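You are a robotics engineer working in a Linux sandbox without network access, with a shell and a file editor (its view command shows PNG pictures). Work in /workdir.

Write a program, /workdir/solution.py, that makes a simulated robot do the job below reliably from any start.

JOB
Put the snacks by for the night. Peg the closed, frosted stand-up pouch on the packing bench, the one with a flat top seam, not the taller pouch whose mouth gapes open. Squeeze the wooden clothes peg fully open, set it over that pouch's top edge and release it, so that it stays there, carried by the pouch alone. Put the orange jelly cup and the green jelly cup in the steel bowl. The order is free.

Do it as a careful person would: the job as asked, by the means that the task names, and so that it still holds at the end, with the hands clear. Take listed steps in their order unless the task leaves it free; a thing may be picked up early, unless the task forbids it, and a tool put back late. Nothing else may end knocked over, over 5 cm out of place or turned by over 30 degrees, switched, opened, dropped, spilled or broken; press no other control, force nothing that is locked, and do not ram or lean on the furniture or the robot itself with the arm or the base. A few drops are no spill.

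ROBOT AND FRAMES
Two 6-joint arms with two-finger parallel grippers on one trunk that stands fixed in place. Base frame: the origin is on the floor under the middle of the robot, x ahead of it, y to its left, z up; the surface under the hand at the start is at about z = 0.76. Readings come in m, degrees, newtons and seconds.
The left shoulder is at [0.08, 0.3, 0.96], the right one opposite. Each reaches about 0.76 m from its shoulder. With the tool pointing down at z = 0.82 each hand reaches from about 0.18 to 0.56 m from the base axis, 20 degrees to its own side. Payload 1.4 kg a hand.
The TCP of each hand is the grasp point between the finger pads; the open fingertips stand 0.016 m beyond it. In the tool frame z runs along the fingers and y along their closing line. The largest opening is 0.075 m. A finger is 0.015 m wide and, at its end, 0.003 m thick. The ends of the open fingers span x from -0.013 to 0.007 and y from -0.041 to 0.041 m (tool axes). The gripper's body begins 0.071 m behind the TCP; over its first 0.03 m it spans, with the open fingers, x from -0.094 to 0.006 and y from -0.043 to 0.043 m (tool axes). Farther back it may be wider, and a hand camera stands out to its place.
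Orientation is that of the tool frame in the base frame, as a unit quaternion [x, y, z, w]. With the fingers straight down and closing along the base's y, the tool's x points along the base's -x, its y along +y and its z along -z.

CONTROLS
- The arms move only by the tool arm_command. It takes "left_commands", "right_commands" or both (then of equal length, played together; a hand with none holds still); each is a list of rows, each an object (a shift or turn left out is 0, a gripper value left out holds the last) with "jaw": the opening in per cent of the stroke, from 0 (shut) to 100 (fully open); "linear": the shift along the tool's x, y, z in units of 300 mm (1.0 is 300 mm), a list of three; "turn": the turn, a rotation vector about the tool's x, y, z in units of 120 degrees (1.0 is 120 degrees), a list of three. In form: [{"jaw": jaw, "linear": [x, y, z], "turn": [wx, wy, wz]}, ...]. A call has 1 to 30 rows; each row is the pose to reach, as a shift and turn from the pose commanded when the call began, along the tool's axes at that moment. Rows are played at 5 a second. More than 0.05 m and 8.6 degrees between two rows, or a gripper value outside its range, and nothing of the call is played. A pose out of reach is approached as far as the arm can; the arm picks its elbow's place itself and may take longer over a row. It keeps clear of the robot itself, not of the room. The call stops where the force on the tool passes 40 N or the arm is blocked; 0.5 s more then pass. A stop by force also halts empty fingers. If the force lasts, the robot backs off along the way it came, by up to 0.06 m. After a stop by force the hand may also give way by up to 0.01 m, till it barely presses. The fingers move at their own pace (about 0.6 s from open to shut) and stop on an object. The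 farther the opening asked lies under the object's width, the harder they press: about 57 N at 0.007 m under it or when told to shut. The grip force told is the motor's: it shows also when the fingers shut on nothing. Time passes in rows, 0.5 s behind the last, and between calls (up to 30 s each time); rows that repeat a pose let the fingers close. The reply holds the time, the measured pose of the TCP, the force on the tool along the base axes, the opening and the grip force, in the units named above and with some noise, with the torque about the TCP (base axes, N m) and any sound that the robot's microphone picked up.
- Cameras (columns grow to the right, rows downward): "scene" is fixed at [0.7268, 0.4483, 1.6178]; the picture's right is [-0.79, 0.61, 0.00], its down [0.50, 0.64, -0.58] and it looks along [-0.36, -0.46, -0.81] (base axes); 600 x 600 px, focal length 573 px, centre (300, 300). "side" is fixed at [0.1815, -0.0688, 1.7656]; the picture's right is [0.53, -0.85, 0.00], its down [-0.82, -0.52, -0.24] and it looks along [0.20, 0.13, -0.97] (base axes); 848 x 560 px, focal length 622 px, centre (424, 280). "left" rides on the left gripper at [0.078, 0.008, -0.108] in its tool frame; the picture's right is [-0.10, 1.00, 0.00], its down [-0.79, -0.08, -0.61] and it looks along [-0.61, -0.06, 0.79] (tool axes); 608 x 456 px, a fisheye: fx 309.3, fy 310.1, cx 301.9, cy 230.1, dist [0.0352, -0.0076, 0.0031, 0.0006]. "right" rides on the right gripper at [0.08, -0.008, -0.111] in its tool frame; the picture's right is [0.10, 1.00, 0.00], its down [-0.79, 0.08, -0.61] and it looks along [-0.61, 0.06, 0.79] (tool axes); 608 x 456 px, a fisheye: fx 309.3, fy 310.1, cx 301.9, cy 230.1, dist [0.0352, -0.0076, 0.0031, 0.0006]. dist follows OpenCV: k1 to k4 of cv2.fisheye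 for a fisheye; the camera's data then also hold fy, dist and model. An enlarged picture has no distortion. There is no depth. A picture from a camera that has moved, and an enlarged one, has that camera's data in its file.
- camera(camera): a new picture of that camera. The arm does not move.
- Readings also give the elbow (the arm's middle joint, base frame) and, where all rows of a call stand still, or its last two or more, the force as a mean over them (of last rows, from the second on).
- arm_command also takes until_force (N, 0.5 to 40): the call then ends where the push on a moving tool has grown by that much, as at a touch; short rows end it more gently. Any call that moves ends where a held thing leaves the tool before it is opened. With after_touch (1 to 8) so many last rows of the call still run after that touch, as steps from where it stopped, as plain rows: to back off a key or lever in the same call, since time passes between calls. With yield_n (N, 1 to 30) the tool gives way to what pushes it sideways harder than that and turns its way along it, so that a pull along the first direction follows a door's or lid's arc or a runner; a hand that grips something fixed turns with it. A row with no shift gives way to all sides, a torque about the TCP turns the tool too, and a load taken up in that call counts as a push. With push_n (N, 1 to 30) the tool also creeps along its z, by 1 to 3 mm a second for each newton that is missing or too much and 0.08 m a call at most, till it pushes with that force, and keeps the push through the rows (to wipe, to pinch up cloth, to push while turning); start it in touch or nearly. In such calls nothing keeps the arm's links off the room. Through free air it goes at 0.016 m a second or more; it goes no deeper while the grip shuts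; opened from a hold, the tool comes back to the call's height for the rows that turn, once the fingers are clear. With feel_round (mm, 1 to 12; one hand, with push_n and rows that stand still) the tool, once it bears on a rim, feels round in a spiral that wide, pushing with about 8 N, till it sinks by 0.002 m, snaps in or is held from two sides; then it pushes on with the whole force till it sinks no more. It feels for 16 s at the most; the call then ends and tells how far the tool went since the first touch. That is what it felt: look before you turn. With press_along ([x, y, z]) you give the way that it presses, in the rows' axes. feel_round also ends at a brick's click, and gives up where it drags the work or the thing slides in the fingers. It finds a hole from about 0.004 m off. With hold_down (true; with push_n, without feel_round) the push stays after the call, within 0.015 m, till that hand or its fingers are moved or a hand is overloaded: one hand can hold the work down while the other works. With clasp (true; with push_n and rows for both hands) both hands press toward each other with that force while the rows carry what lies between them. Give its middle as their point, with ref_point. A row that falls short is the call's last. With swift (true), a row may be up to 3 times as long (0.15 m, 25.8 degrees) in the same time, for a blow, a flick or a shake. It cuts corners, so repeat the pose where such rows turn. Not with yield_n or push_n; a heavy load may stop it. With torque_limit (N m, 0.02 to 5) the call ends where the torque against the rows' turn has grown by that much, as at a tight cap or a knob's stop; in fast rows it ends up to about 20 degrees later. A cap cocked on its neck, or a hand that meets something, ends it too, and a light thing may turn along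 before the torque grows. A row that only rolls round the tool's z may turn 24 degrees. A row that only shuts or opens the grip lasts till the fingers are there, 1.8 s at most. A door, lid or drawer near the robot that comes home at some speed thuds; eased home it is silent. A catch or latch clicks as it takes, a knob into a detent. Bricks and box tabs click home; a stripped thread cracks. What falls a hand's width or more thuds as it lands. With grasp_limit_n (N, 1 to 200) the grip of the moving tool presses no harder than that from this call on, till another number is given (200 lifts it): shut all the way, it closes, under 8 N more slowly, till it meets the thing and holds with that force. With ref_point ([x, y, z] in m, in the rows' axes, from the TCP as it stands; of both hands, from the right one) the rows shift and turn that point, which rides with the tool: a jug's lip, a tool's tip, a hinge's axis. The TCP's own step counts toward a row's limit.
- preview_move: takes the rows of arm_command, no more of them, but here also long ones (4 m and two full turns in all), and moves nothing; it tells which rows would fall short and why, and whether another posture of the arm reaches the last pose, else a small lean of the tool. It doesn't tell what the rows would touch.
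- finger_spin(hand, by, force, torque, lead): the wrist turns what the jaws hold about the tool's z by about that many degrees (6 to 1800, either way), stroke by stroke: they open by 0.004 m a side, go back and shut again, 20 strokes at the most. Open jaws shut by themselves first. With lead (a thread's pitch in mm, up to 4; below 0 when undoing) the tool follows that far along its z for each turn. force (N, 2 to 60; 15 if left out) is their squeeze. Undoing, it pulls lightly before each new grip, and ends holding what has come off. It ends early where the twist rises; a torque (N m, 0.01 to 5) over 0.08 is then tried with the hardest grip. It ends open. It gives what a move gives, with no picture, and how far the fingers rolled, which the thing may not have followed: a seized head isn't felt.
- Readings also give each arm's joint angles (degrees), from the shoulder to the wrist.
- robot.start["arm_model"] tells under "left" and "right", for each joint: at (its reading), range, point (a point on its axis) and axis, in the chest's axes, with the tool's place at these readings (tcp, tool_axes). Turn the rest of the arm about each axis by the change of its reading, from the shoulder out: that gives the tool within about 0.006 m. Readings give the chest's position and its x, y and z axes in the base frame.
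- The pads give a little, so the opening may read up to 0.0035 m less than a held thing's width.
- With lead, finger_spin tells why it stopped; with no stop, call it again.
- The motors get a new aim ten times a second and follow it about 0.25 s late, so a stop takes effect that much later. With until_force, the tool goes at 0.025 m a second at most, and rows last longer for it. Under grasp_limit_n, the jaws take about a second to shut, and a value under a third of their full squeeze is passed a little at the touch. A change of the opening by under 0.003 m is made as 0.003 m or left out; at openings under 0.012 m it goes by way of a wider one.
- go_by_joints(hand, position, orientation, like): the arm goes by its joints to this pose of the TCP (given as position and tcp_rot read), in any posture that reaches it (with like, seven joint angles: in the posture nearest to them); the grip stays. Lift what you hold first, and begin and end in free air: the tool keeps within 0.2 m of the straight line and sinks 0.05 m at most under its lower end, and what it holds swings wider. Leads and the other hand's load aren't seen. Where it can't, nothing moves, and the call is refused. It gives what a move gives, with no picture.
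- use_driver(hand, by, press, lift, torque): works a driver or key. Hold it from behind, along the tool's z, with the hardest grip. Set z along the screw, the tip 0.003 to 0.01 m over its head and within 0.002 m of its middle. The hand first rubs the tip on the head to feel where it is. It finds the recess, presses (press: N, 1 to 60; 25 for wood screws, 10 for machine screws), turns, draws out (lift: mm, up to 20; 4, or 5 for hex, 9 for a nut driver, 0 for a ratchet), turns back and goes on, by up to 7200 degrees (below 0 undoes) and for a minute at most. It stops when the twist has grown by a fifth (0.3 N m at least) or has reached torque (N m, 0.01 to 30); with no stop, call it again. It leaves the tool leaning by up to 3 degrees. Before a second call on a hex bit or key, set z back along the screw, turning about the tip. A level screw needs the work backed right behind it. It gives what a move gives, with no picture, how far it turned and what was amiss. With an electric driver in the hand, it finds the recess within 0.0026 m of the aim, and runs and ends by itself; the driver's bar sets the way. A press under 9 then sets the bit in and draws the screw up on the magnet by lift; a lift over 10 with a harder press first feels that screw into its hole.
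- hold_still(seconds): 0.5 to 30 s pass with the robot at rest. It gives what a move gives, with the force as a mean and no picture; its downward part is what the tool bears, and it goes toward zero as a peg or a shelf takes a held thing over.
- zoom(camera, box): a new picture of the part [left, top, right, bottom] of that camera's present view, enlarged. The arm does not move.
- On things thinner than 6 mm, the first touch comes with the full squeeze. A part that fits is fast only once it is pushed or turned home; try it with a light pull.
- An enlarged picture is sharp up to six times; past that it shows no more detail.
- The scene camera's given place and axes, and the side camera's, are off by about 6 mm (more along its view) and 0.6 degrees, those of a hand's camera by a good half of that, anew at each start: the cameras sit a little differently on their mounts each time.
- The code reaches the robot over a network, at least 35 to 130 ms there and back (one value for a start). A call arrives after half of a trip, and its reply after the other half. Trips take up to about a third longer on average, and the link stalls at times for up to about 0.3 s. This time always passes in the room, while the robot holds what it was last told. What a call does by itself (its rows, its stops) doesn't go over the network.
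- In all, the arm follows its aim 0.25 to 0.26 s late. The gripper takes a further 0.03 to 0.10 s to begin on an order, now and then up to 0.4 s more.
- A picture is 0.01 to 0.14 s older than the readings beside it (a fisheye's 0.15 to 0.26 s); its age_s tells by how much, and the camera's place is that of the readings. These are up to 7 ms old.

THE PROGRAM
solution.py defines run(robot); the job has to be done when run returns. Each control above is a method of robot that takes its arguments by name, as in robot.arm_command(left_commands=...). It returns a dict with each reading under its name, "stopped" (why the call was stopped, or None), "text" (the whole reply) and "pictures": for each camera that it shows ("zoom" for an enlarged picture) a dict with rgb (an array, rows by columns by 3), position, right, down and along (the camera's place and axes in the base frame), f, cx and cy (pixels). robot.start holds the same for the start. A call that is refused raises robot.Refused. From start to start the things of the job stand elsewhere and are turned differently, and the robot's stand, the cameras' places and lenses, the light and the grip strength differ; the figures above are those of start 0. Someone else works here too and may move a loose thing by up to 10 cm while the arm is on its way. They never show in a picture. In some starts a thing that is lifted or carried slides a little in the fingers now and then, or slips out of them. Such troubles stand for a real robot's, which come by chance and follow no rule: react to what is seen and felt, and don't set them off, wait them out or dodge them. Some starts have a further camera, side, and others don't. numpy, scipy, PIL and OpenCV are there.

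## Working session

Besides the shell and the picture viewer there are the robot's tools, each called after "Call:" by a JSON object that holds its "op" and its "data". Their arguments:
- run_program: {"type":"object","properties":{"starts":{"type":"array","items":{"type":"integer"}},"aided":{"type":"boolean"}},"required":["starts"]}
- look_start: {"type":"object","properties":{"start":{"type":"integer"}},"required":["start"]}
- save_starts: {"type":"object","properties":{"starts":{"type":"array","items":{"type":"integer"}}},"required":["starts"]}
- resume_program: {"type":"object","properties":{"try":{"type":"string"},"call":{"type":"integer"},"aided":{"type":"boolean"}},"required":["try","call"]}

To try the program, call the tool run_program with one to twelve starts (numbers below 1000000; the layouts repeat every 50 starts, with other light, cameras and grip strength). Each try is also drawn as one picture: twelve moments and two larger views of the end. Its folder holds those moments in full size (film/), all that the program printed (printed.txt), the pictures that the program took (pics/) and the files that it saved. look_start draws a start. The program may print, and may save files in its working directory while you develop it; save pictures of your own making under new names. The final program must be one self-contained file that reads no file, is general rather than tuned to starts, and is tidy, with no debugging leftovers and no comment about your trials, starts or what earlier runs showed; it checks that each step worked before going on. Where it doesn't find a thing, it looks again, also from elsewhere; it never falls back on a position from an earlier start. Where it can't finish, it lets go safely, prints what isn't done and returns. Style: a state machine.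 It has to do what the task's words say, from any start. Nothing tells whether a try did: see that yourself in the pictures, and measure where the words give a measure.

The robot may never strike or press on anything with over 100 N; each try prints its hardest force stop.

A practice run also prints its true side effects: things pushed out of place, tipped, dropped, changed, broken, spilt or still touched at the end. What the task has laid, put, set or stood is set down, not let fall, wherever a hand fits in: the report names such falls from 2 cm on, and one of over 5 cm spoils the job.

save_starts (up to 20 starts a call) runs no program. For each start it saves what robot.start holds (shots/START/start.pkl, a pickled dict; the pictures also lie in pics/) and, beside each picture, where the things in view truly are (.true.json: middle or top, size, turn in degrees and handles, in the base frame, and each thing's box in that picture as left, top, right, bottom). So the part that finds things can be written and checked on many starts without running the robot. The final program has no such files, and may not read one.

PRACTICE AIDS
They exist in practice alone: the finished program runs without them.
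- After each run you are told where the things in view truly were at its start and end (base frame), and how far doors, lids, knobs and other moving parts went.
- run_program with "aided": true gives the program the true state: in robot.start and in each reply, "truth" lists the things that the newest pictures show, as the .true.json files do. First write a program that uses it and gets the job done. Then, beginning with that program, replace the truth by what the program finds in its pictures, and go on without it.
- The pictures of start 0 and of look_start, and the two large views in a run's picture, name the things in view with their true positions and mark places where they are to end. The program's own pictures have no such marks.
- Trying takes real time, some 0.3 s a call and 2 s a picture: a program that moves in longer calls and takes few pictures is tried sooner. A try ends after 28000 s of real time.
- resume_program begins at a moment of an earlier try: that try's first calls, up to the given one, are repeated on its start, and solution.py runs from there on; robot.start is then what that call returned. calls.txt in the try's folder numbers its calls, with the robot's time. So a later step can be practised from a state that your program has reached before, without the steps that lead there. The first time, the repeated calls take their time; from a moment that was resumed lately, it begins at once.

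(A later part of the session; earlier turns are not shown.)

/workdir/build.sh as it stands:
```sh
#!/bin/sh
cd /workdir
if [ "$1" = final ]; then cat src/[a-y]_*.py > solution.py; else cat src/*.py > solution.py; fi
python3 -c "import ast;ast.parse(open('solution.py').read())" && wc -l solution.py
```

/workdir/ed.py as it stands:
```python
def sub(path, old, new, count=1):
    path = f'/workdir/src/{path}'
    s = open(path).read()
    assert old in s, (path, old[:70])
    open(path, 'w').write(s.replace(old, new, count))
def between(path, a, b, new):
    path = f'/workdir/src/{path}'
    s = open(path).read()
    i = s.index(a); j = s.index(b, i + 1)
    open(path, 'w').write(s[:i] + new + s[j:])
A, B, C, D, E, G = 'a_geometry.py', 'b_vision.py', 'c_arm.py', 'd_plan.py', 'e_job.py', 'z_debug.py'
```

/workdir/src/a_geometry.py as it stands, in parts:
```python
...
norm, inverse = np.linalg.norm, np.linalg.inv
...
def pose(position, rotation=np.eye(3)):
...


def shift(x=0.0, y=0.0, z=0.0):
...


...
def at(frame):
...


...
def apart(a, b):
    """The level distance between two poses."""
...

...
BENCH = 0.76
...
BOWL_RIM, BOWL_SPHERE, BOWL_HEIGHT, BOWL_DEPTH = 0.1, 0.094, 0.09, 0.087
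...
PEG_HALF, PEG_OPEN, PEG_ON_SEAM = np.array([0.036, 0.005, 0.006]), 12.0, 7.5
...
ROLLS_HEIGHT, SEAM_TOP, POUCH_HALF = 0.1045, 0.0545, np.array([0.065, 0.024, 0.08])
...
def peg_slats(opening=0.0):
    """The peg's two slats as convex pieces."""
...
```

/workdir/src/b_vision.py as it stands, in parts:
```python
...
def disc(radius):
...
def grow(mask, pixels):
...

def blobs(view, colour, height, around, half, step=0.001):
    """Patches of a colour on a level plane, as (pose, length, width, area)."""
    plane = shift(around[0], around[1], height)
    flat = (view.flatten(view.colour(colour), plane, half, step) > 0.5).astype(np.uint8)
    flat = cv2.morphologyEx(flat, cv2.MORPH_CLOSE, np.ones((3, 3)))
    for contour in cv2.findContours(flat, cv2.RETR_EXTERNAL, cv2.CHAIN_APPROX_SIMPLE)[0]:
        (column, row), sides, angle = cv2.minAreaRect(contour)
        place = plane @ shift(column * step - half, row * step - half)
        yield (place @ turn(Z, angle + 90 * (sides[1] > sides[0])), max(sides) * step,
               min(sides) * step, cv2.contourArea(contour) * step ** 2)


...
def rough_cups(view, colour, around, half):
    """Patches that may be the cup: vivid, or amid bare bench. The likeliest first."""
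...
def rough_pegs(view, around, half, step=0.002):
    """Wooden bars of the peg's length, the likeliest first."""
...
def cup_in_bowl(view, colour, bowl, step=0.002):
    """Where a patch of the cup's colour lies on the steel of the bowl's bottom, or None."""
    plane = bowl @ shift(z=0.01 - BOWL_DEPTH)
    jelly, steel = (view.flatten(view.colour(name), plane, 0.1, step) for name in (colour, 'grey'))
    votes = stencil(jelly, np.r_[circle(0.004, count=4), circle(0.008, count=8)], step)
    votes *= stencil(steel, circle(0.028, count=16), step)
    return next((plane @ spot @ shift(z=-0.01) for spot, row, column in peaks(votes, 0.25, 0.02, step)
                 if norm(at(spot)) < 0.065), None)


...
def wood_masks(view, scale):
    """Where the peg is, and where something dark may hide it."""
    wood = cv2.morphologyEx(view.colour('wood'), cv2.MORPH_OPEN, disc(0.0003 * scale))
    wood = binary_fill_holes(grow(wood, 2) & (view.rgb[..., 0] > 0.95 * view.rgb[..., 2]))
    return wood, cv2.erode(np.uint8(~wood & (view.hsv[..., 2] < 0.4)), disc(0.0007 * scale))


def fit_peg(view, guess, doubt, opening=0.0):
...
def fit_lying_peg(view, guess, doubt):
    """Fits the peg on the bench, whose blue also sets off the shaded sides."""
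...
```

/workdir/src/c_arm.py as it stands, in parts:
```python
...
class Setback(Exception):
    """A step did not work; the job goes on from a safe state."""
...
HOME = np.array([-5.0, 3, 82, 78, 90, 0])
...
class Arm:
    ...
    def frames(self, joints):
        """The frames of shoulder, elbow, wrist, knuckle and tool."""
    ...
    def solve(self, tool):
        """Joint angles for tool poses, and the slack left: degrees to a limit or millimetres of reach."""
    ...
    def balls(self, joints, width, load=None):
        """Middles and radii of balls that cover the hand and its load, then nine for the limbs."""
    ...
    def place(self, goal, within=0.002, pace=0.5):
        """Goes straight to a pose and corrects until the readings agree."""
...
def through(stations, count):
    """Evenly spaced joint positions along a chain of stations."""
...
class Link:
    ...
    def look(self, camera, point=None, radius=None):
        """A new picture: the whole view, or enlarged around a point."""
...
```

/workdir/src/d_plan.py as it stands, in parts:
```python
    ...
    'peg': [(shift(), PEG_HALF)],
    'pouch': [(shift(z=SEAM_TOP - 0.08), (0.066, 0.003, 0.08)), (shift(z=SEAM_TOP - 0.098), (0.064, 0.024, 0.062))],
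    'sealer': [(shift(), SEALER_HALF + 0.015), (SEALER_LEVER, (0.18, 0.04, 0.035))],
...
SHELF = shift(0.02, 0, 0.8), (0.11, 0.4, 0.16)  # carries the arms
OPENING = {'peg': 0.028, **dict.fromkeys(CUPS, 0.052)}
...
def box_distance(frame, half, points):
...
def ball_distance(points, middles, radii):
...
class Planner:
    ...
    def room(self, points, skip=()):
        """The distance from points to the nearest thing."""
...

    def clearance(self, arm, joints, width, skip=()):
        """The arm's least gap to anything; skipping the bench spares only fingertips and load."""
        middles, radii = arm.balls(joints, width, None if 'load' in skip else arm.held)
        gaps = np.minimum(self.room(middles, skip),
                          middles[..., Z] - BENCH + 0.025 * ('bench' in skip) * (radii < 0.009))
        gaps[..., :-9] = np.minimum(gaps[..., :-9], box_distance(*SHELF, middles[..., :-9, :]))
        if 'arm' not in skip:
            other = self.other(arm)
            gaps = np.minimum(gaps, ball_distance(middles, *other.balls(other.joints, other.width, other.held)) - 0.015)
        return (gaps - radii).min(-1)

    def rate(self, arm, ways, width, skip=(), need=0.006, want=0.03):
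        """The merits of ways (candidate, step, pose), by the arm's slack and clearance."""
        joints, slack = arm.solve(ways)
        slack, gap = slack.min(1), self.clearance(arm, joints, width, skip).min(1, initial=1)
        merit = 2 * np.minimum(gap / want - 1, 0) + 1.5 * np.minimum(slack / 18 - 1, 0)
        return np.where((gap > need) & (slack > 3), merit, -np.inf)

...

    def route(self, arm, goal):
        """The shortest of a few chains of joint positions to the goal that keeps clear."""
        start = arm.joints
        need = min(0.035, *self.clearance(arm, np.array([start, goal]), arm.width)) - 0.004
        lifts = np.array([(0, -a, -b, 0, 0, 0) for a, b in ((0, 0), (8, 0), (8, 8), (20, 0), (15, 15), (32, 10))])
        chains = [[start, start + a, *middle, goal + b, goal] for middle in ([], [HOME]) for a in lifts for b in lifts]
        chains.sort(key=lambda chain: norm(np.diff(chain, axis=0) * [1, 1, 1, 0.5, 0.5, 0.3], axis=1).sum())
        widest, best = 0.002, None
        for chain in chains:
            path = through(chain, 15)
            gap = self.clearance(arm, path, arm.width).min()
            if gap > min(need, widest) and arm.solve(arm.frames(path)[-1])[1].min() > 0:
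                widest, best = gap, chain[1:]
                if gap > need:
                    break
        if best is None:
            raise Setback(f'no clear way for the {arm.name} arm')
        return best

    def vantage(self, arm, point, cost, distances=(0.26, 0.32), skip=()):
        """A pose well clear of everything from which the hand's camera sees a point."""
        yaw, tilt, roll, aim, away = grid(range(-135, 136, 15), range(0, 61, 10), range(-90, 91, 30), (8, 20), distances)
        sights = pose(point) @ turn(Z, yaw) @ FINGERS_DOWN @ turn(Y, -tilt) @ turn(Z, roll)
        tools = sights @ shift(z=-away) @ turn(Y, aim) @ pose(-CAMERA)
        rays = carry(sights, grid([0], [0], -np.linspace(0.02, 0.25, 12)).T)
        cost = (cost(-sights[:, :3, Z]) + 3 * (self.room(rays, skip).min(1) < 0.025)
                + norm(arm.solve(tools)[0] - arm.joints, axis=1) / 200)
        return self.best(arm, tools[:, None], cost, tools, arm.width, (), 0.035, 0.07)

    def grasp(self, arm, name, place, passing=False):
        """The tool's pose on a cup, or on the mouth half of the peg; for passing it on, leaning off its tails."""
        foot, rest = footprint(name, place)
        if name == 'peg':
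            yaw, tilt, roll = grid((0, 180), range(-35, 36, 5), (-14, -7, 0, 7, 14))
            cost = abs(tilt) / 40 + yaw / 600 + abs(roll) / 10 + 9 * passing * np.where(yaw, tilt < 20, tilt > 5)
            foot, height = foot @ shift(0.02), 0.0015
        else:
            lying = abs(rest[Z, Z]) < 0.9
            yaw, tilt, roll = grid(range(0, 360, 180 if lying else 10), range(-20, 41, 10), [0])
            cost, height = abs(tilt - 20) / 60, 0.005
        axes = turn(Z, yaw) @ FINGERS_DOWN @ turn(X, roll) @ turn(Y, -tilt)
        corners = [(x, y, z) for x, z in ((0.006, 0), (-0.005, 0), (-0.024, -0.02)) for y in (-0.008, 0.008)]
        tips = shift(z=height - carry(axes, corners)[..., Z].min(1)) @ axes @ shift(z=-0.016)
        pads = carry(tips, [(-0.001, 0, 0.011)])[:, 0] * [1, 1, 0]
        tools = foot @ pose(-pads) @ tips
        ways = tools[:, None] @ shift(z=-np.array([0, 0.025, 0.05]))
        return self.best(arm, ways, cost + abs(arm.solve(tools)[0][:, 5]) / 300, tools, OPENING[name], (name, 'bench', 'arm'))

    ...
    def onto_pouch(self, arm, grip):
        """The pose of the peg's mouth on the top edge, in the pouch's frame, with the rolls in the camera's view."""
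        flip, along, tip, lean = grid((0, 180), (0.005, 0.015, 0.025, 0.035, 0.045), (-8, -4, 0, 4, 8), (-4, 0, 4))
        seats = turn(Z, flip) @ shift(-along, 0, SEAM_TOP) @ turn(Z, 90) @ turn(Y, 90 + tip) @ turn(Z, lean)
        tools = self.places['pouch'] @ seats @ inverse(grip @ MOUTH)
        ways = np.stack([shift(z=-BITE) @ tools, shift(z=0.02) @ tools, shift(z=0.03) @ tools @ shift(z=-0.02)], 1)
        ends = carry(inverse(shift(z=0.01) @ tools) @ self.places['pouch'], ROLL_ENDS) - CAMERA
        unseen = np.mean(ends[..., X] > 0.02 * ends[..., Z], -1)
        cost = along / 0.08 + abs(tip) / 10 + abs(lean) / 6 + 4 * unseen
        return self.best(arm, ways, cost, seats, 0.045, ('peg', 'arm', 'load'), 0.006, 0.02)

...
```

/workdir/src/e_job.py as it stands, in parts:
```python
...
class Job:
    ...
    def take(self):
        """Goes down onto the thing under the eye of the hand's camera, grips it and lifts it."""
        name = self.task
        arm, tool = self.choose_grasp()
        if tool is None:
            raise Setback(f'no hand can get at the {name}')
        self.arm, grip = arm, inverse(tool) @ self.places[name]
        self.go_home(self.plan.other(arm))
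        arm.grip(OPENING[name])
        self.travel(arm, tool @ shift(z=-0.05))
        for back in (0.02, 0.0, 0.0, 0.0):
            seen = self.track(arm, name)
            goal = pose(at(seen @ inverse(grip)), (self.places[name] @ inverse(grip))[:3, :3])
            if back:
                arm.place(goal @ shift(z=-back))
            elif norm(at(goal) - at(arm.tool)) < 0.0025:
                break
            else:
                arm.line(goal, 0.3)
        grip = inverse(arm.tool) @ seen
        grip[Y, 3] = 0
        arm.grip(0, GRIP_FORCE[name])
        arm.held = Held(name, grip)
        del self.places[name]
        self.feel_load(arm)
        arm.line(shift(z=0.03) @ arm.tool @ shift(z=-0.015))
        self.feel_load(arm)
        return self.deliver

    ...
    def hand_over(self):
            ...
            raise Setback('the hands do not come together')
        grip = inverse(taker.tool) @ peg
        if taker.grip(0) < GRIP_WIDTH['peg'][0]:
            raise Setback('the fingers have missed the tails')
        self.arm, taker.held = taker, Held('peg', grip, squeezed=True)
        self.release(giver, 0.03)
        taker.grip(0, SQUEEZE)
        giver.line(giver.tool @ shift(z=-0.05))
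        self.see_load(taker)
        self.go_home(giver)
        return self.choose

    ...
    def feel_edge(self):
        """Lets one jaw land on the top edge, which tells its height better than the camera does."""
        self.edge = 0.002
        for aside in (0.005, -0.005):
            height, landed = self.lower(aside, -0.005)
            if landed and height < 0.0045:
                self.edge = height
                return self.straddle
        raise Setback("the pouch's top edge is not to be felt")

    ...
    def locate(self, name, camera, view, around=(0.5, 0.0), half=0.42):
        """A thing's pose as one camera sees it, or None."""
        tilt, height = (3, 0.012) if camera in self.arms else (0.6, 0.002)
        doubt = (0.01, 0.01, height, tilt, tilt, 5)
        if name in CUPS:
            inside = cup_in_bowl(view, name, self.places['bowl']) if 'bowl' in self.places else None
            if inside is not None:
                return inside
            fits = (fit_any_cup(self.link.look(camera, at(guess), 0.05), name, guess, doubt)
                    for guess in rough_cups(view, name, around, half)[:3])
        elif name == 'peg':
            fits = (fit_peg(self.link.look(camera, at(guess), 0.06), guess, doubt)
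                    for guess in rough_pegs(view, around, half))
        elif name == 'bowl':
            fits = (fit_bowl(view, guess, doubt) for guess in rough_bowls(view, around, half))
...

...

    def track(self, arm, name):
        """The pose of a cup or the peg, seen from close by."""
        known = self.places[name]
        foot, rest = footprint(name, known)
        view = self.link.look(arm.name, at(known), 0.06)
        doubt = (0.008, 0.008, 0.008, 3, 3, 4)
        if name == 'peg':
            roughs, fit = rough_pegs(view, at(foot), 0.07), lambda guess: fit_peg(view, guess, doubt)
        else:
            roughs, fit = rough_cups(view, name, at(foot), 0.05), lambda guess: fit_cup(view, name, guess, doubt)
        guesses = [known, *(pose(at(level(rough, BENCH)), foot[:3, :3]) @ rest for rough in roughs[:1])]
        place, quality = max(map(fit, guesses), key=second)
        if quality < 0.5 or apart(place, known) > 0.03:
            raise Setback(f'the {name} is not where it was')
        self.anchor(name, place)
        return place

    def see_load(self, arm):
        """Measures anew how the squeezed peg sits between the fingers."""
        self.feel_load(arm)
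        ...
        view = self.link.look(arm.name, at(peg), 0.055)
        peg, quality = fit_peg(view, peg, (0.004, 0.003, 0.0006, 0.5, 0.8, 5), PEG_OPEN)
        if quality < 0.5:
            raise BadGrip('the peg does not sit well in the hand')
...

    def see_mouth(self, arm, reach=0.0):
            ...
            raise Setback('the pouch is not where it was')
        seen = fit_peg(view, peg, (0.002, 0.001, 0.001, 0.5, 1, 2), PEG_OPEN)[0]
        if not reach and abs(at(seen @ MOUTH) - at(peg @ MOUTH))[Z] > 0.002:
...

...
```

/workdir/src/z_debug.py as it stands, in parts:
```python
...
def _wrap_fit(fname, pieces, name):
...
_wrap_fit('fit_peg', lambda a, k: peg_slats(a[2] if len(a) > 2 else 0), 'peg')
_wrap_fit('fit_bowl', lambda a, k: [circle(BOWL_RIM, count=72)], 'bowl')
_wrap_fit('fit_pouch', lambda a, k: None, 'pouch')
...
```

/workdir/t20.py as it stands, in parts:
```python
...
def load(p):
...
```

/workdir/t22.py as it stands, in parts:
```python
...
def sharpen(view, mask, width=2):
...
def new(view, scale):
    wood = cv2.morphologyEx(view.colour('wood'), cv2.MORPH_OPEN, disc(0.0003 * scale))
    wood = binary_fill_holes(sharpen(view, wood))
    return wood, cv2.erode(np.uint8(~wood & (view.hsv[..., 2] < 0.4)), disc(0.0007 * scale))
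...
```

View /workdir/v/m.png

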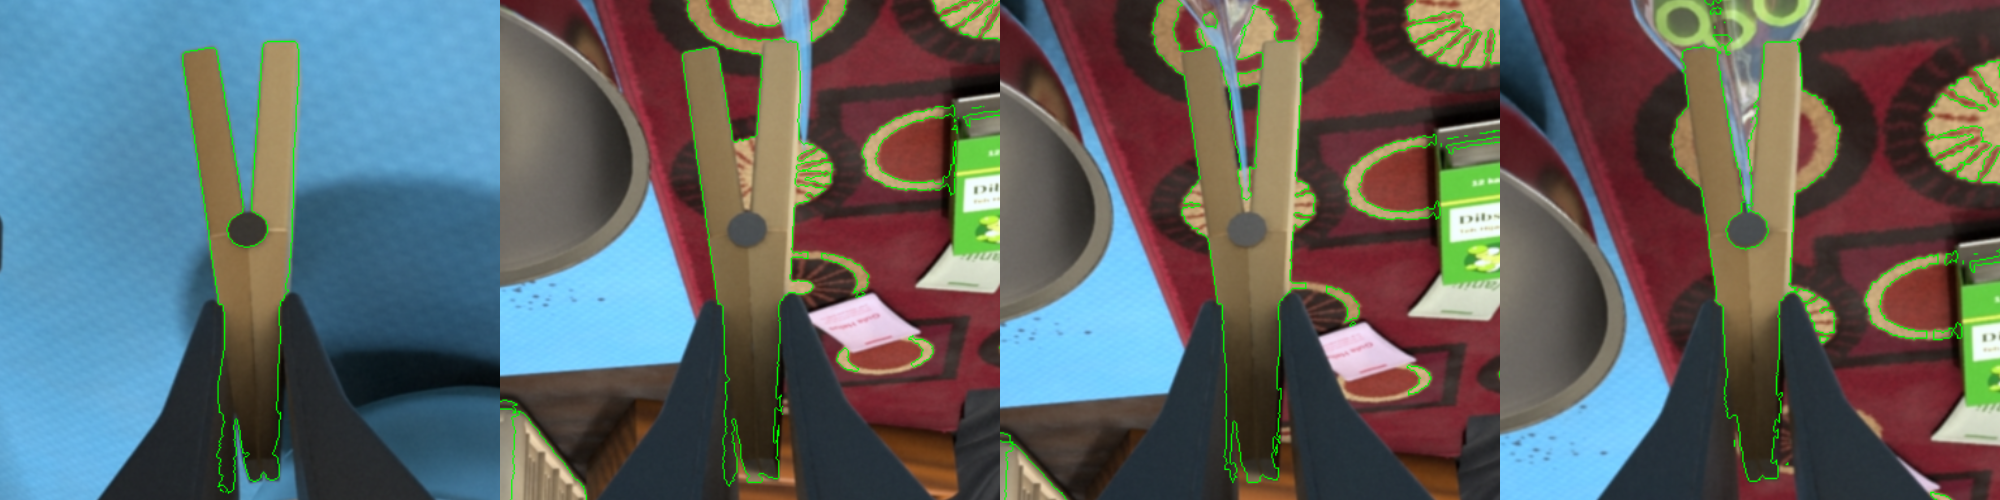

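```bash
cd /workdir && python3 - <<'E'
from ed import *
sub(B,'''def blobs(view''','''def sharpen(view, mask):
    """Moves a mask's edge to halfway between the colours on either side of it."""
    inside, outside = cv2.erode(mask, disc(2)), 1 - grow(mask, 3)
    unlike = []
    for part in (inside, outside):
        colour = cv2.GaussianBlur(view.rgb * part[..., None], (0, 0), 3)
        weight = cv2.GaussianBlur(np.float32(part), (0, 0), 3)[..., None] + 1e-9
        unlike.append(norm(view.rgb - colour / weight, axis=-1))
    return inside | (1 - outside) & (unlike[0] < unlike[1])


def blobs(view''')
sub(B,"wood = binary_fill_holes(grow(wood, 2) & (view.rgb[..., 0] > 0.95 * view.rgb[..., 2]))","wood = binary_fill_holes(sharpen(view, wood))")
sub(B,'''    plane = bowl @ shift(z=0.01 - BOWL_DEPTH)
''','''    plane = bowl @ shift(z=0.01 - BOWL_DEPTH)
    sight = at(view.frame) - at(plane)
    if sight[Z] < 0.9 * norm(sight[:2]):
        return None
''')
# planner
sub(D,"'pouch': [(shift(z=SEAM_TOP - 0.08), (0.066, 0.003, 0.08)), (shift(z=SEAM_TOP - 0.098), (0.064, 0.024, 0.062))],",
 "'pouch': [(shift(z=SEAM_TOP - 0.08), (0.076, 0.013, 0.08)), (shift(z=SEAM_TOP - 0.098), (0.074, 0.034, 0.062))],")
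between(D,'    def clearance(self','    def rate(self','''    def gaps(self, arm, joints, width, skip=()):
        """The gap from each of the arm's balls to anything; skipping the bench spares only fingertips and load."""
        middles, radii = arm.balls(joints, width, None if 'load' in skip else arm.held)
        gaps = np.minimum(self.room(middles, skip),
                          middles[..., Z] - BENCH + 0.025 * ('bench' in skip) * (radii < 0.009))
        gaps[..., :-9] = np.minimum(gaps[..., :-9], box_distance(*SHELF, middles[..., :-9, :]))
        if 'arm' not in skip:
            other = self.other(arm)
            gaps = np.minimum(gaps, ball_distance(middles, *other.balls(other.joints, other.width, other.held)) - 0.015)
        return gaps - radii

    def clearance(self, *conditions):
        return self.gaps(*conditions).min(-1)

''')
between(D,'    def route(self','    def vantage(self','''    def route(self, arm, goal):
        """The shortest of a few chains of joint positions to the goal that soon gains a good clearance."""
        start = arm.joints
        ends = np.array([start, goal])[:, None]
        end_gaps, end_balls = self.gaps(arm, ends, arm.width), arm.balls(ends, arm.width, arm.held)[0]
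        lifts = np.array([(0, -a, -b, 0, 0, 0) for a, b in ((0, 0), (8, 0), (8, 8), (20, 0), (15, 15), (32, 10))])
        chains = [[start, start + a, *middle, goal + b, goal] for middle in ([], [HOME]) for a in lifts for b in lifts]
        chains.sort(key=lambda chain: norm(np.diff(chain, axis=0) * [1, 1, 1, 0.5, 0.5, 0.3], axis=1).sum())
        most, best = -np.inf, None
        for chain in chains:
            path = through(chain, 15)
            gaps = self.gaps(arm, path, arm.width)
            gone = norm(arm.balls(path, arm.width, arm.held)[0] - end_balls, axis=-1)
            spare = (gaps - np.minimum((end_gaps + 0.25 * gone).min(0), 0.04)).min() + 0.004
            clear = (gaps > np.minimum(end_gaps.min(0) - 0.004, 0.012)).all()
            if clear and spare > most and arm.solve(arm.frames(path)[-1])[1].min() > 0:
                most, best = spare, chain[1:]
                if spare > 0:
                    break
        if best is None:
            raise Setback(f'no clear way for the {arm.name} arm')
        return best

''')
sub(D,'''        return self.best(arm, ways, cost + abs(arm.solve(tools)[0][:, 5]) / 300, tools, OPENING[name], (name, 'bench', 'arm'))''',
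'''        stretch = max(apart(foot, arm.frames(HOME)[0]) - 0.47, 0)
        cost = cost + abs(arm.solve(tools)[0][:, 5]) / 300 + stretch / 0.07
        return self.best(arm, ways, cost, tools, OPENING[name], (name, 'bench', 'arm'), 0.0)''')
sub(D,"return self.best(arm, ways, cost, seats, 0.045, ('peg', 'arm', 'load'), 0.006, 0.02)","return self.best(arm, ways, cost, seats, 0.045, ('peg', 'arm', 'load'), 0.002, 0.02)")
# job
sub(E,"fits = (fit_peg(self.link.look(camera, at(guess), 0.06), guess, doubt)","fits = (fit_lying_peg(self.link.look(camera, at(guess), 0.06), guess, doubt)")
sub(E,"lambda guess: fit_peg(view, guess, doubt)","lambda guess: fit_lying_peg(view, guess, doubt)")
sub(E,'''        for back in (0.02, 0.0, 0.0, 0.0):
            seen = self.track(arm, name)
            goal = pose(at(seen @ inverse(grip)), (self.places[name] @ inverse(grip))[:3, :3])
            if back:
                arm.place(goal @ shift(z=-back))
''','''        for back, within in ((0.05, 0.015), (0.02, 0.002), (0, 0), (0, 0), (0, 0)):
            seen = self.track(arm, name, 0.02 + 0.8 * back)
            goal = pose(at(seen @ inverse(grip)), (self.places[name] @ inverse(grip))[:3, :3])
            if self.plan.clearance(arm, arm.solve(goal)[0], arm.width, (name, 'bench')) < -0.003:
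                raise Setback(f'there is no room to take the {name}')
            if back:
                arm.place(goal @ shift(z=-back), within)
''')
sub(E,'''    def track(self, arm, name):
        """The pose of a cup or the peg, seen from close by."""''','''    def track(self, arm, name, reach):
        """The pose of a cup or the peg, seen from close by."""''')
sub(E,"view = self.link.look(arm.name, at(known), 0.06)\n        doubt","view = self.link.look(arm.name, at(known), 0.04 + reach)\n        doubt")
sub(E,"rough_pegs(view, at(foot), 0.07)","rough_pegs(view, at(foot), 0.04 + reach)")
sub(E,"rough_cups(view, name, at(foot), 0.05)","rough_cups(view, name, at(foot), 0.03 + reach)")
sub(E,"apart(place, known) > 0.03:\n            raise Setback(f'the {name} is not where it was')\n        self.anchor","apart(place, known) > reach:\n            raise Setback(f'the {name} is not where it was')\n        self.anchor")
sub(E,'''    def see_load(self, arm):
        """Measures anew how the squeezed peg sits between the fingers."""''','''    def see_load(self, arm, depth=0.0003, slant=1.5):
        """Measures anew how the squeezed peg sits between the fingers, with these doubts."""''')
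sub(E,"(0.004, 0.003, 0.0006, 0.5, 0.8, 5), PEG_OPEN)\n        if quality < 0.5","(0.003, depth, 0.0006, 0.5, 0.8, slant), PEG_OPEN)\n        if quality < 0.45")
sub(E,"        self.see_load(taker)\n","        self.see_load(taker, 0.002, 4)\n")
sub(E,"seen = fit_peg(view, peg, (0.002, 0.001, 0.001, 0.5, 1, 2), PEG_OPEN)[0]","seen = fit_peg(view, peg, (0.002, 0.0003, 0.001, 0.5, 1, 1), PEG_OPEN)[0]")
sub(E,"self.edge = 0.002\n","self.edge = 0.003\n")
sub(E,"if landed and height < 0.0045:","if landed and height < 0.0065:")
sub(G,"_wrap_fit('fit_bowl'","_wrap_fit('fit_lying_peg', lambda a, k: peg_slats(), 'peg')\n_wrap_fit('fit_bowl'")
E
./build.sh; timeout 560 python3 t17.py
```

```text
1634 solution.py
 0 g:r -2.3(h11 t22) o:l -3.8 relay>r -2.2(h9 t13) | l30 meet z0.91 | meet z0.95 | 6.1
 1 g:r -2.2(h11 t16) o:r -2.1(h10 t18) | l40 meet z0.89 | NO MEET | 2.5
 2 g:r -3.2(h12 t26) o:l -8.0 relay>r -3.6(h13 t24) | l30 meet z0.91 | meet z0.98 | 5.0
 3 g:r -3.2(h12 t25) o:r -3.2(h14 t27) | l40 meet z1.01 | meet z0.94 | 3.9
 4 g:r -3.2(h12 t23) o:r -3.1(h9 t11) | r40 meet z0.91 | NO MEET | 4.2
 5 g:r -3.2(h12 t26) o:r -3.7(h19 t32) | l40 relay(l) meet z0.84 | relay(l) NO MEET | 5.3
 6 g:r -1.9(h7 t6) o:r -2.1(h8 t10) | l40 relay(l) meet z0.86 | relay(l) NO MEET | 3.8
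 7 g:r -1.8(h10 t7) o:r -2.0(h8 t9) | r40 meet z1.02 | NO MEET | 1.8
 8 g:r -2.3(h11 t22) o:r -2.6(h11 t21) | l40 meet z0.98 | NO MEET | 2.3
 9 g:r -1.9(h8 t9) o:l -7.2 relay>r -2.0(h8 t10) | l30 meet z0.86 | meet z1.00 | 4.4
10 g:r -2.2(h11 t16) o:l -7.4 relay>r -2.3(h11 t19) | l35 relay(r) meet z1.01 | relay(r) meet z0.96 | 6.7
11 g:r -3.2(h12 t26) o:l -8.1 relay>r -3.8(h19 t32) | l30 relay(l) meet z0.87 | relay(l) meet z0.96 | 8.0
12 g:r -1.7(h10 t18) o:r -1.9(h8 t10) | l40 relay(r) meet z0.98 | relay(r) NO MEET | 3.7
13 g:r -7.2(h97 t33) o:l -inf relay>l -inf | l30 meet z0.89 | NO MEET | 3.4
14 g:r -3.8(h15 t40) o:r -3.6(h10 t14) | l50 meet z0.94 | NO MEET | 3.6
15 g:r -2.3(h11 t19) o:l -8.2 relay>r -2.2(h10 t19) | l55 meet z0.85 | NO MEET | 5.2
16 g:r -2.3(h11 t19) o:l -8.0 relay>r -2.2(h10 t19) | l45 relay(l) meet z0.84 | relay(l) NO MEET | 8.6
17 g:r -2.3(h11 t19) o:l -8.0 relay>r -2.3(h10 t19) | r50 relay(r) meet z0.94 | relay(r) NO MEET | 6.3
18 g:r -4.5(h15 t40) o:r -5.9(h32 t32) | r45 relay(r) meet z0.92 | relay(r) NO MEET | 4.9
19 g:r -3.6(h14 t27) o:r -3.8(h15 t40) | l40 meet z0.89 | NO MEET | 3.6
```

Call:
{"op": "run_program", "data": {"starts": [0,2,5,14], "aided": true}}

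```text
start 0: the program ran to its end; ended at 652 s after 472 calls; force stops 0; side effects: none; picture: runs/053_start0/film.png
truly, at the start (base frame, m): clothes peg jaw middle [0.34, 0.041, 0.769], turned to -0.0 degrees (shut 0.0, open 12.0); clothes peg middle [0.34, 0.036, 0.763], turned 86.0 degrees; green wafer roll pouch middle [0.479, 0.111, 0.84], turned -2.0 degrees; jelly cup middle [0.464, 0.33, 0.771], turned -63.0 degrees; steel mixing bowl middle [0.628, -0.046, 0.805], turned 6.0 degrees; jelly cup middle [0.389, -0.115, 0.771], turned -42.0 degrees; sealer timer dial middle [0.561, -0.365, 0.791], turned to 0.0 degrees (shut 0.0, open 240.0); memo pad middle [0.579, 0.33, 0.764], turned -110.0 degrees; clear wrapper middle [0.621, 0.361, 0.76], its own corners [[0.588, 0.399, 0.76], [0.58, 0.33, 0.76], [0.655, 0.322, 0.76], [0.662, 0.391, 0.76]], 100% lying open; sealer arm middle [0.713, -0.37, 0.902], turned to -0.0 degrees (shut 0.0, open 20.0); heat sealer middle [0.73, -0.37, 0.809], turned -90.0 degrees; tea carton flap middle [0.727, 0.212, 0.768], turned to 52.0 degrees (shut 0.0, open 88.0); foil tea packet middle [0.795, 0.217, 0.77], turned 94.0 degrees; tea carton middle [0.793, 0.217, 0.772], turned 94.0 degrees
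truly, at the end (base frame, m): clothes peg jaw middle [0.441, -0.024, 0.765], turned to -0.0 degrees (shut 0.0, open 12.0); clothes peg middle [0.438, -0.016, 0.765], turned -18.0 degrees; green wafer roll pouch middle [0.479, 0.111, 0.839]; jelly cup middle [0.634, -0.066, 0.775], turned -129.0 degrees; steel mixing bowl middle [0.63, -0.046, 0.805], turned 0.0 degrees; jelly cup middle [0.617, -0.025, 0.775], turned -76.0 degrees; sealer timer dial middle [0.561, -0.365, 0.791], turned to 0.0 degrees (shut 0.0, open 240.0); memo pad middle [0.579, 0.33, 0.764], turned -110.0 degrees; sealer arm middle [0.713, -0.37, 0.902], turned to -0.0 degrees (shut 0.0, open 20.0); clear wrapper middle [0.621, 0.361, 0.76], its own corners [[0.588, 0.399, 0.76], [0.58, 0.33, 0.76], [0.655, 0.322, 0.76], [0.662, 0.391, 0.76]], 100% lying open
truly, parts that move: clothes peg jaw turns from 0 (shut) to 12 (open) degrees: -0 at the start, -0 to 12 on the way, -0 at the end; sealer timer dial turns from 0 (shut) to 240 (open) degrees: 0 at the start, 0 to 0 on the way, 0 at the end; sealer arm turns from 0 (shut) to 20 (open) degrees: -0 at the start, -0 to -0 on the way, -0 at the end; tea carton flap turns from 0 (shut) to 88 (open) degrees: 52 at the start, 52 to 52 on the way, 52 at the end
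take: no hand can get at the peg
let_go: the seam is not between the peg's jaws
hover: the pouch is not where it was
hover: the pouch is not where it was
hover: the pouch is not where it was
hover: the pouch is not where it was
hand_over: the peg is not to be seen in the hand
hand_over: the peg is not to be seen in the hand
Not done: the peg on the closed pouch

start 2: the program ran to its end; ended at 794 s after 654 calls; force stops 0; side effects: none; picture: runs/053_start2/film.png
truly, at the start (base frame, m): clothes peg jaw middle [0.345, -0.034, 0.769], turned to -0.0 degrees (shut 0.0, open 12.0); clothes peg middle [0.346, -0.039, 0.763], turned 107.0 degrees; green wafer roll pouch middle [0.472, 0.147, 0.84], turned -160.0 degrees; jelly cup middle [0.359, 0.264, 0.771], turned -56.0 degrees; steel mixing bowl middle [0.7, -0.151, 0.805], turned -155.0 degrees; jelly cup middle [0.453, -0.053, 0.771], turned -3.0 degrees; memo pad middle [0.579, 0.28, 0.764], turned -110.0 degrees; sealer timer dial middle [0.561, -0.415, 0.791], turned to 0.0 degrees (shut 0.0, open 240.0); clear wrapper middle [0.621, 0.311, 0.76], its own corners [[0.588, 0.349, 0.76], [0.58, 0.28, 0.76], [0.655, 0.272, 0.76], [0.662, 0.341, 0.76]], 100% lying open; sealer arm middle [0.713, -0.42, 0.902], turned to -0.0 degrees (shut 0.0, open 20.0); heat sealer middle [0.73, -0.42, 0.809], turned -90.0 degrees; tea carton flap middle [0.727, 0.162, 0.768], turned to 52.0 degrees (shut 0.0, open 88.0); foil tea packet middle [0.795, 0.167, 0.77], turned 94.0 degrees; tea carton middle [0.793, 0.167, 0.772], turned 94.0 degrees
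truly, at the end (base frame, m): clothes peg jaw middle [0.457, 0.132, 0.949], turned to 7.3 degrees (shut 0.0, open 12.0); clothes peg middle [0.455, 0.138, 0.954], turned 109.0 degrees; green wafer roll pouch middle [0.472, 0.147, 0.84], turned -160.0 degrees; jelly cup middle [0.725, -0.173, 0.781], turned -100.0 degrees; steel mixing bowl middle [0.7, -0.151, 0.805], turned -155.0 degrees; jelly cup middle [0.71, -0.133, 0.775], turned -39.0 degrees; sealer timer dial middle [0.561, -0.415, 0.791], turned to 0.0 degrees (shut 0.0, open 240.0); memo pad middle [0.579, 0.28, 0.764], turned -110.0 degrees; sealer arm middle [0.713, -0.42, 0.902], turned to -0.0 degrees (shut 0.0, open 20.0); clear wrapper middle [0.621, 0.311, 0.76], its own corners [[0.588, 0.349, 0.76], [0.58, 0.28, 0.76], [0.655, 0.272, 0.76], [0.662, 0.341, 0.76]], 100% lying open
truly, parts that move: clothes peg jaw turns from 0 (shut) to 12 (open) degrees: -0 at the start, -0 to 12 on the way, 7.3 at the end; sealer timer dial turns from 0 (shut) to 240 (open) degrees: 0 at the start, 0 to 0 on the way, 0 at the end; sealer arm turns from 0 (shut) to 20 (open) degrees: -0 at the start, -0 to -0 on the way, -0 at the end; tea carton flap turns from 0 (shut) to 88 (open) degrees: 52 at the start, 52 to 52 on the way, 52 at the end
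hand_over: the hands do not come together
hand_over: the hands do not come together
hand_over: the hands do not come together
check_peg: the peg has not stayed on the pouch
choose: the peg is not to be found
choose: the peg is not to be found
choose: the peg is not to be found
choose: the peg is not to be found
Not done: the peg on the closed pouch

start 5: the program ran to its end; ended at 429 s after 333 calls; force stops 0; side effects: none; picture: runs/053_start5/film.png
truly, at the start (base frame, m): clothes peg jaw middle [0.472, 0.031, 0.769], turned to -0.0 degrees (shut 0.0, open 12.0); clothes peg middle [0.467, 0.03, 0.763], turned 18.0 degrees; green wafer roll pouch middle [0.61, 0.075, 0.84], turned 132.0 degrees; jelly cup middle [0.316, 0.002, 0.771], turned 41.0 degrees; steel mixing bowl middle [0.714, -0.252, 0.805], turned 11.0 degrees; jelly cup middle [0.326, -0.157, 0.771], turned -146.0 degrees; memo pad middle [0.579, 0.23, 0.764], turned -110.0 degrees; sealer timer dial middle [0.561, -0.465, 0.791], turned to 0.0 degrees (shut 0.0, open 240.0); clear wrapper middle [0.621, 0.261, 0.76], its own corners [[0.588, 0.299, 0.76], [0.58, 0.23, 0.76], [0.655, 0.222, 0.76], [0.662, 0.291, 0.76]], 100% lying open; sealer arm middle [0.713, -0.47, 0.902], turned to -0.0 degrees (shut 0.0, open 20.0); heat sealer middle [0.73, -0.47, 0.809], turned -90.0 degrees; tea carton flap middle [0.727, 0.112, 0.768], turned to 52.0 degrees (shut 0.0, open 88.0)
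truly, at the end (base frame, m): clothes peg jaw middle [0.383, -0.029, 0.765], turned to -0.0 degrees (shut 0.0, open 12.0); clothes peg middle [0.382, -0.037, 0.765], turned 33.0 degrees; green wafer roll pouch middle [0.61, 0.075, 0.84], turned 132.0 degrees; jelly cup middle [0.723, -0.233, 0.775], turned -42.0 degrees; steel mixing bowl middle [0.714, -0.252, 0.805], turned 11.0 degrees; jelly cup middle [0.707, -0.275, 0.775], turned -159.0 degrees; sealer timer dial middle [0.561, -0.465, 0.791], turned to 0.0 degrees (shut 0.0, open 240.0); memo pad middle [0.579, 0.23, 0.764], turned -110.0 degrees; clear wrapper middle [0.621, 0.261, 0.76], its own corners [[0.588, 0.299, 0.76], [0.58, 0.23, 0.76], [0.655, 0.222, 0.76], [0.662, 0.291, 0.76]], 100% lying open; sealer arm middle [0.713, -0.47, 0.902], turned to -0.0 degrees (shut 0.0, open 20.0)
truly, parts that move: clothes peg jaw turns from 0 (shut) to 12 (open) degrees: -0 at the start, -0 to 12 on the way, -0 at the end; sealer timer dial turns from 0 (shut) to 240 (open) degrees: 0 at the start, 0 to 0 on the way, 0 at the end; sealer arm turns from 0 (shut) to 20 (open) degrees: -0 at the start, -0 to -0 on the way, -0 at the end; tea carton flap turns from 0 (shut) to 88 (open) degrees: 52 at the start, 52 to 52 on the way, 52 at the end
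let_go: the seam is not between the peg's jaws
hover: the pouch is not where it was
hover: the pouch is not where it was
take: the peg is not in the right hand
take: the peg is not in the right hand
inspect: the peg is not where it was
inspect: the peg is not where it was
inspect: the peg is not where it was
Not done: the peg on the closed pouch

start 14: the program ran to its end; ended at 331 s after 289 calls; force stops 0; side effects: none; picture: runs/053_start14/film.png
truly, at the start (base frame, m): clothes peg jaw middle [0.397, -0.072, 0.769], turned to -0.0 degrees (shut 0.0, open 12.0); clothes peg middle [0.394, -0.076, 0.763], turned 53.0 degrees; green wafer roll pouch middle [0.611, 0.064, 0.84], turned 107.0 degrees; jelly cup middle [0.508, 0.112, 0.771], turned -174.0 degrees; steel mixing bowl middle [0.722, -0.194, 0.805], turned 145.0 degrees; jelly cup middle [0.481, -0.185, 0.771], turned -108.0 degrees; sealer timer dial middle [0.611, -0.415, 0.791], turned to 0.0 degrees (shut 0.0, open 240.0); memo pad middle [0.629, 0.28, 0.764], turned -110.0 degrees; clear wrapper middle [0.671, 0.311, 0.76], its own corners [[0.638, 0.349, 0.76], [0.63, 0.28, 0.76], [0.705, 0.272, 0.76], [0.712, 0.341, 0.76]], 100% lying open; sealer arm middle [0.763, -0.42, 0.902], turned to -0.0 degrees (shut 0.0, open 20.0); heat sealer middle [0.78, -0.42, 0.809], turned -90.0 degrees; tea carton flap middle [0.777, 0.162, 0.768], turned to 52.0 degrees (shut 0.0, open 88.0)
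truly, at the end (base frame, m): clothes peg jaw middle [0.586, 0.108, 0.95], turned to 5.4 degrees (shut 0.0, open 12.0); clothes peg middle [0.592, 0.11, 0.955], turned 6.0 degrees; green wafer roll pouch middle [0.61, 0.064, 0.84], turned 108.0 degrees; jelly cup middle [0.552, 0.057, 0.771], turned -178.0 degrees; steel mixing bowl middle [0.722, -0.194, 0.805], turned 145.0 degrees; jelly cup middle [0.713, -0.192, 0.775], turned -139.0 degrees; sealer timer dial middle [0.611, -0.415, 0.791], turned to 0.0 degrees (shut 0.0, open 240.0); memo pad middle [0.629, 0.28, 0.764], turned -110.0 degrees; clear wrapper middle [0.671, 0.311, 0.76], its own corners [[0.638, 0.349, 0.76], [0.63, 0.28, 0.76], [0.705, 0.272, 0.76], [0.712, 0.341, 0.76]], 100% lying open; sealer arm middle [0.763, -0.42, 0.902], turned to -0.0 degrees (shut 0.0, open 20.0)
truly, parts that move: clothes peg jaw turns from 0 (shut) to 12 (open) degrees: -0 at the start, -0 to 12 on the way, 5.4 at the end; sealer timer dial turns from 0 (shut) to 240 (open) degrees: 0 at the start, 0 to 0 on the way, 0 at the end; sealer arm turns from 0 (shut) to 20 (open) degrees: -0 at the start, -0 to -0 on the way, -0 at the end; tea carton flap turns from 0 (shut) to 88 (open) degrees: 52 at the start, 52 to 52 on the way, 52 at the end
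   STOP stopped in row 5 (right hand): the held thing left the tool; the commanded pose is now the measured one
take: the orange is not in the right hand
take: the orange is not where it was
take: no hand can get at the orange
take: no hand can get at the orange
take: no hand can get at the orange
take: no hand can get at the orange
take: no hand can get at the orange
take: no hand can get at the orange
Not done: the orange jelly cup in the bowl
```

```bash
cd /workdir && cat > lg.sh <<'E'
#!/bin/sh
# lg.sh run from to [pattern to drop]
awk -v a=$2 -v b=$3 '{ if (match($0,/\[[0-9]+\]/)) n=substr($0,RSTART+1,RLENGTH-2)+0; if (n>=a && n<=b) print }' runs/$1/log.txt | grep -vE " side | scene |${4:-ZZZ}" | sed -E 's/ +/ /g; s/ttilt/tt/; s/ptilt/pt/' | cut -c1-${5:-170}
E
chmod +x lg.sh; for r in 053_start0 053_start2 053_start5 053_start14; do echo $r; grep -E "^[\[a-z]" runs/$r/log.txt | sed -E "s/ \[['a-z, ]*\]//; s/ t=[0-9.]+//" | tr '\n' ' '; echo; done
```

```text
053_start0
[0] PREPARE None [4] CHOOSE None [9] INSPECT None [17] TAKE right [28] PUT_IN_BOWL right [39] CHOOSE right [43] CHOOSE right [47] INSPECT right [54] TAKE left [66] RELAY left [74] CHOOSE left [78] INSPECT left [85] TAKE right [96] PUT_IN_BOWL right [108] CHOOSE right [111] CHOOSE right [114] INSPECT right [123] TAKE right take: no hand can get at the peg [123] RECOVER right [124] CHOOSE right [127] INSPECT right [138] TAKE right [151] HAND_OVER right [176] CHOOSE left [178] HOVER left [189] FEEL_EDGE left [212] STRADDLE left [281] LET_GO left let_go: the seam is not between the peg's jaws [285] RECOVER left [287] CHOOSE left [289] HOVER left hover: the pouch is not where it was [292] RECOVER left [300] CHOOSE left [303] INSPECT left [312] TAKE left [329] HAND_OVER right [347] CHOOSE left [349] HOVER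 left hover: the pouch is not where it was [353] RECOVER left [354] CHOOSE left [356] HOVER left hover: the pouch is not where it was [359] RECOVER left [360] CHOOSE left [362] HOVER left hover: the pouch is not where it was [365] RECOVER left [373] CHOOSE left [376] INSPECT left [383] TAKE left [399] RELAY right [408] CHOOSE right [411] INSPECT right [418] TAKE left [433] HAND_OVER right hand_over: the peg is not to be seen in the hand [447] RECOVER right [451] CHOOSE right [453] HAND_OVER right hand_over: the peg is not to be seen in the hand [463] RECOVER right [472] CHOOSE right 
053_start2
[0] PREPARE None [4] CHOOSE None [9] INSPECT None [17] TAKE right [30] PUT_IN_BOWL right [43] CHOOSE right [47] CHOOSE right [51] INSPECT right [58] TAKE left [72] RELAY left [79] CHOOSE left [83] INSPECT left [90] TAKE right [100] PUT_IN_BOWL right [114] CHOOSE right [117] CHOOSE right [120] INSPECT right [127] TAKE right [141] HAND_OVER right hand_over: the hands do not come together [176] RECOVER right [180] CHOOSE right [182] HAND_OVER right hand_over: the hands do not come together [208] RECOVER right [212] CHOOSE right [214] HAND_OVER right hand_over: the hands do not come together [244] RECOVER right [254] CHOOSE right [257] INSPECT right [264] TAKE right [279] HAND_OVER right [306] CHOOSE left [308] HOVER left [317] FEEL_EDGE left [350] STRADDLE left [408] LET_GO left [413] CHECK_PEG left check_peg: the peg has not stayed on the pouch [417] RECOVER left [417] CHOOSE left [424] SEARCH left choose: the peg is not to be found [476] RECOVER left [476] CHOOSE left [484] SEARCH left choose: the peg is not to be found [536] RECOVER left [536] CHOOSE left [543] SEARCH left choose: the peg is not to be found [595] RECOVER left [595] CHOOSE left [602] SEARCH left choose: the peg is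 not to be found [654] RECOVER left [654] CHOOSE left 
053_start5
[0] PREPARE None [4] CHOOSE None [9] INSPECT None [17] TAKE right [29] PUT_IN_BOWL right [41] CHOOSE right [45] CHOOSE right [49] INSPECT right [58] TAKE right [70] PUT_IN_BOWL right [82] CHOOSE right [85] CHOOSE right [88] INSPECT right [95] TAKE left [108] RELAY left [115] CHOOSE left [118] INSPECT left [125] TAKE right [135] HAND_OVER right [160] CHOOSE left [162] HOVER left [171] FEEL_EDGE left [188] STRADDLE left [226] LET_GO left let_go: the seam is not between the peg's jaws [230] RECOVER left [232] CHOOSE left [234] HOVER left hover: the pouch is not where it was [237] RECOVER left [238] CHOOSE left [240] HOVER left hover: the pouch is not where it was [243] RECOVER left [251] CHOOSE left [254] INSPECT left [261] TAKE right take: the peg is not in the right hand [276] RECOVER right [278] CHOOSE right [281] INSPECT right [288] TAKE right take: the peg is not in the right hand [303] RECOVER right [306] CHOOSE right [309] INSPECT right inspect: the peg is not where it was [314] RECOVER right [315] CHOOSE right [318] INSPECT right inspect: the peg is not where it was [323] RECOVER right [324] CHOOSE right [327] INSPECT right inspect: the peg is not where it was [332] RECOVER right [333] CHOOSE right 
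053_start14
[0] PREPARE None [4] CHOOSE None [9] INSPECT None [17] TAKE right [27] PUT_IN_BOWL right [40] CHOOSE right [44] CHOOSE right [48] INSPECT right [55] TAKE right take: the orange is not in the right hand [69] RECOVER right [71] CHOOSE right [75] INSPECT right [82] TAKE right take: the orange is not where it was [85] RECOVER right [86] CHOOSE right [90] INSPECT right [97] TAKE right take: no hand can get at the orange [97] RECOVER right [98] CHOOSE right [102] INSPECT right [109] TAKE right take: no hand can get at the orange [109] RECOVER right [110] CHOOSE right [114] INSPECT right [121] TAKE right take: no hand can get at the orange [121] RECOVER right [122] CHOOSE right [126] INSPECT right [133] TAKE right take: no hand can get at the orange [133] RECOVER right [134] CHOOSE right [138] INSPECT right [145] TAKE right take: no hand can get at the orange [145] RECOVER right [146] CHOOSE right [150] INSPECT right [157] TAKE right take: no hand can get at the orange [157] RECOVER right [158] CHOOSE right [162] INSPECT right [170] TAKE right [185] HAND_OVER right [207] CHOOSE left [210] HOVER left [221] FEEL_EDGE left [242] STRADDLE left [280] LET_GO left [285] CHECK_PEG left [289] CHOOSE left 
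```

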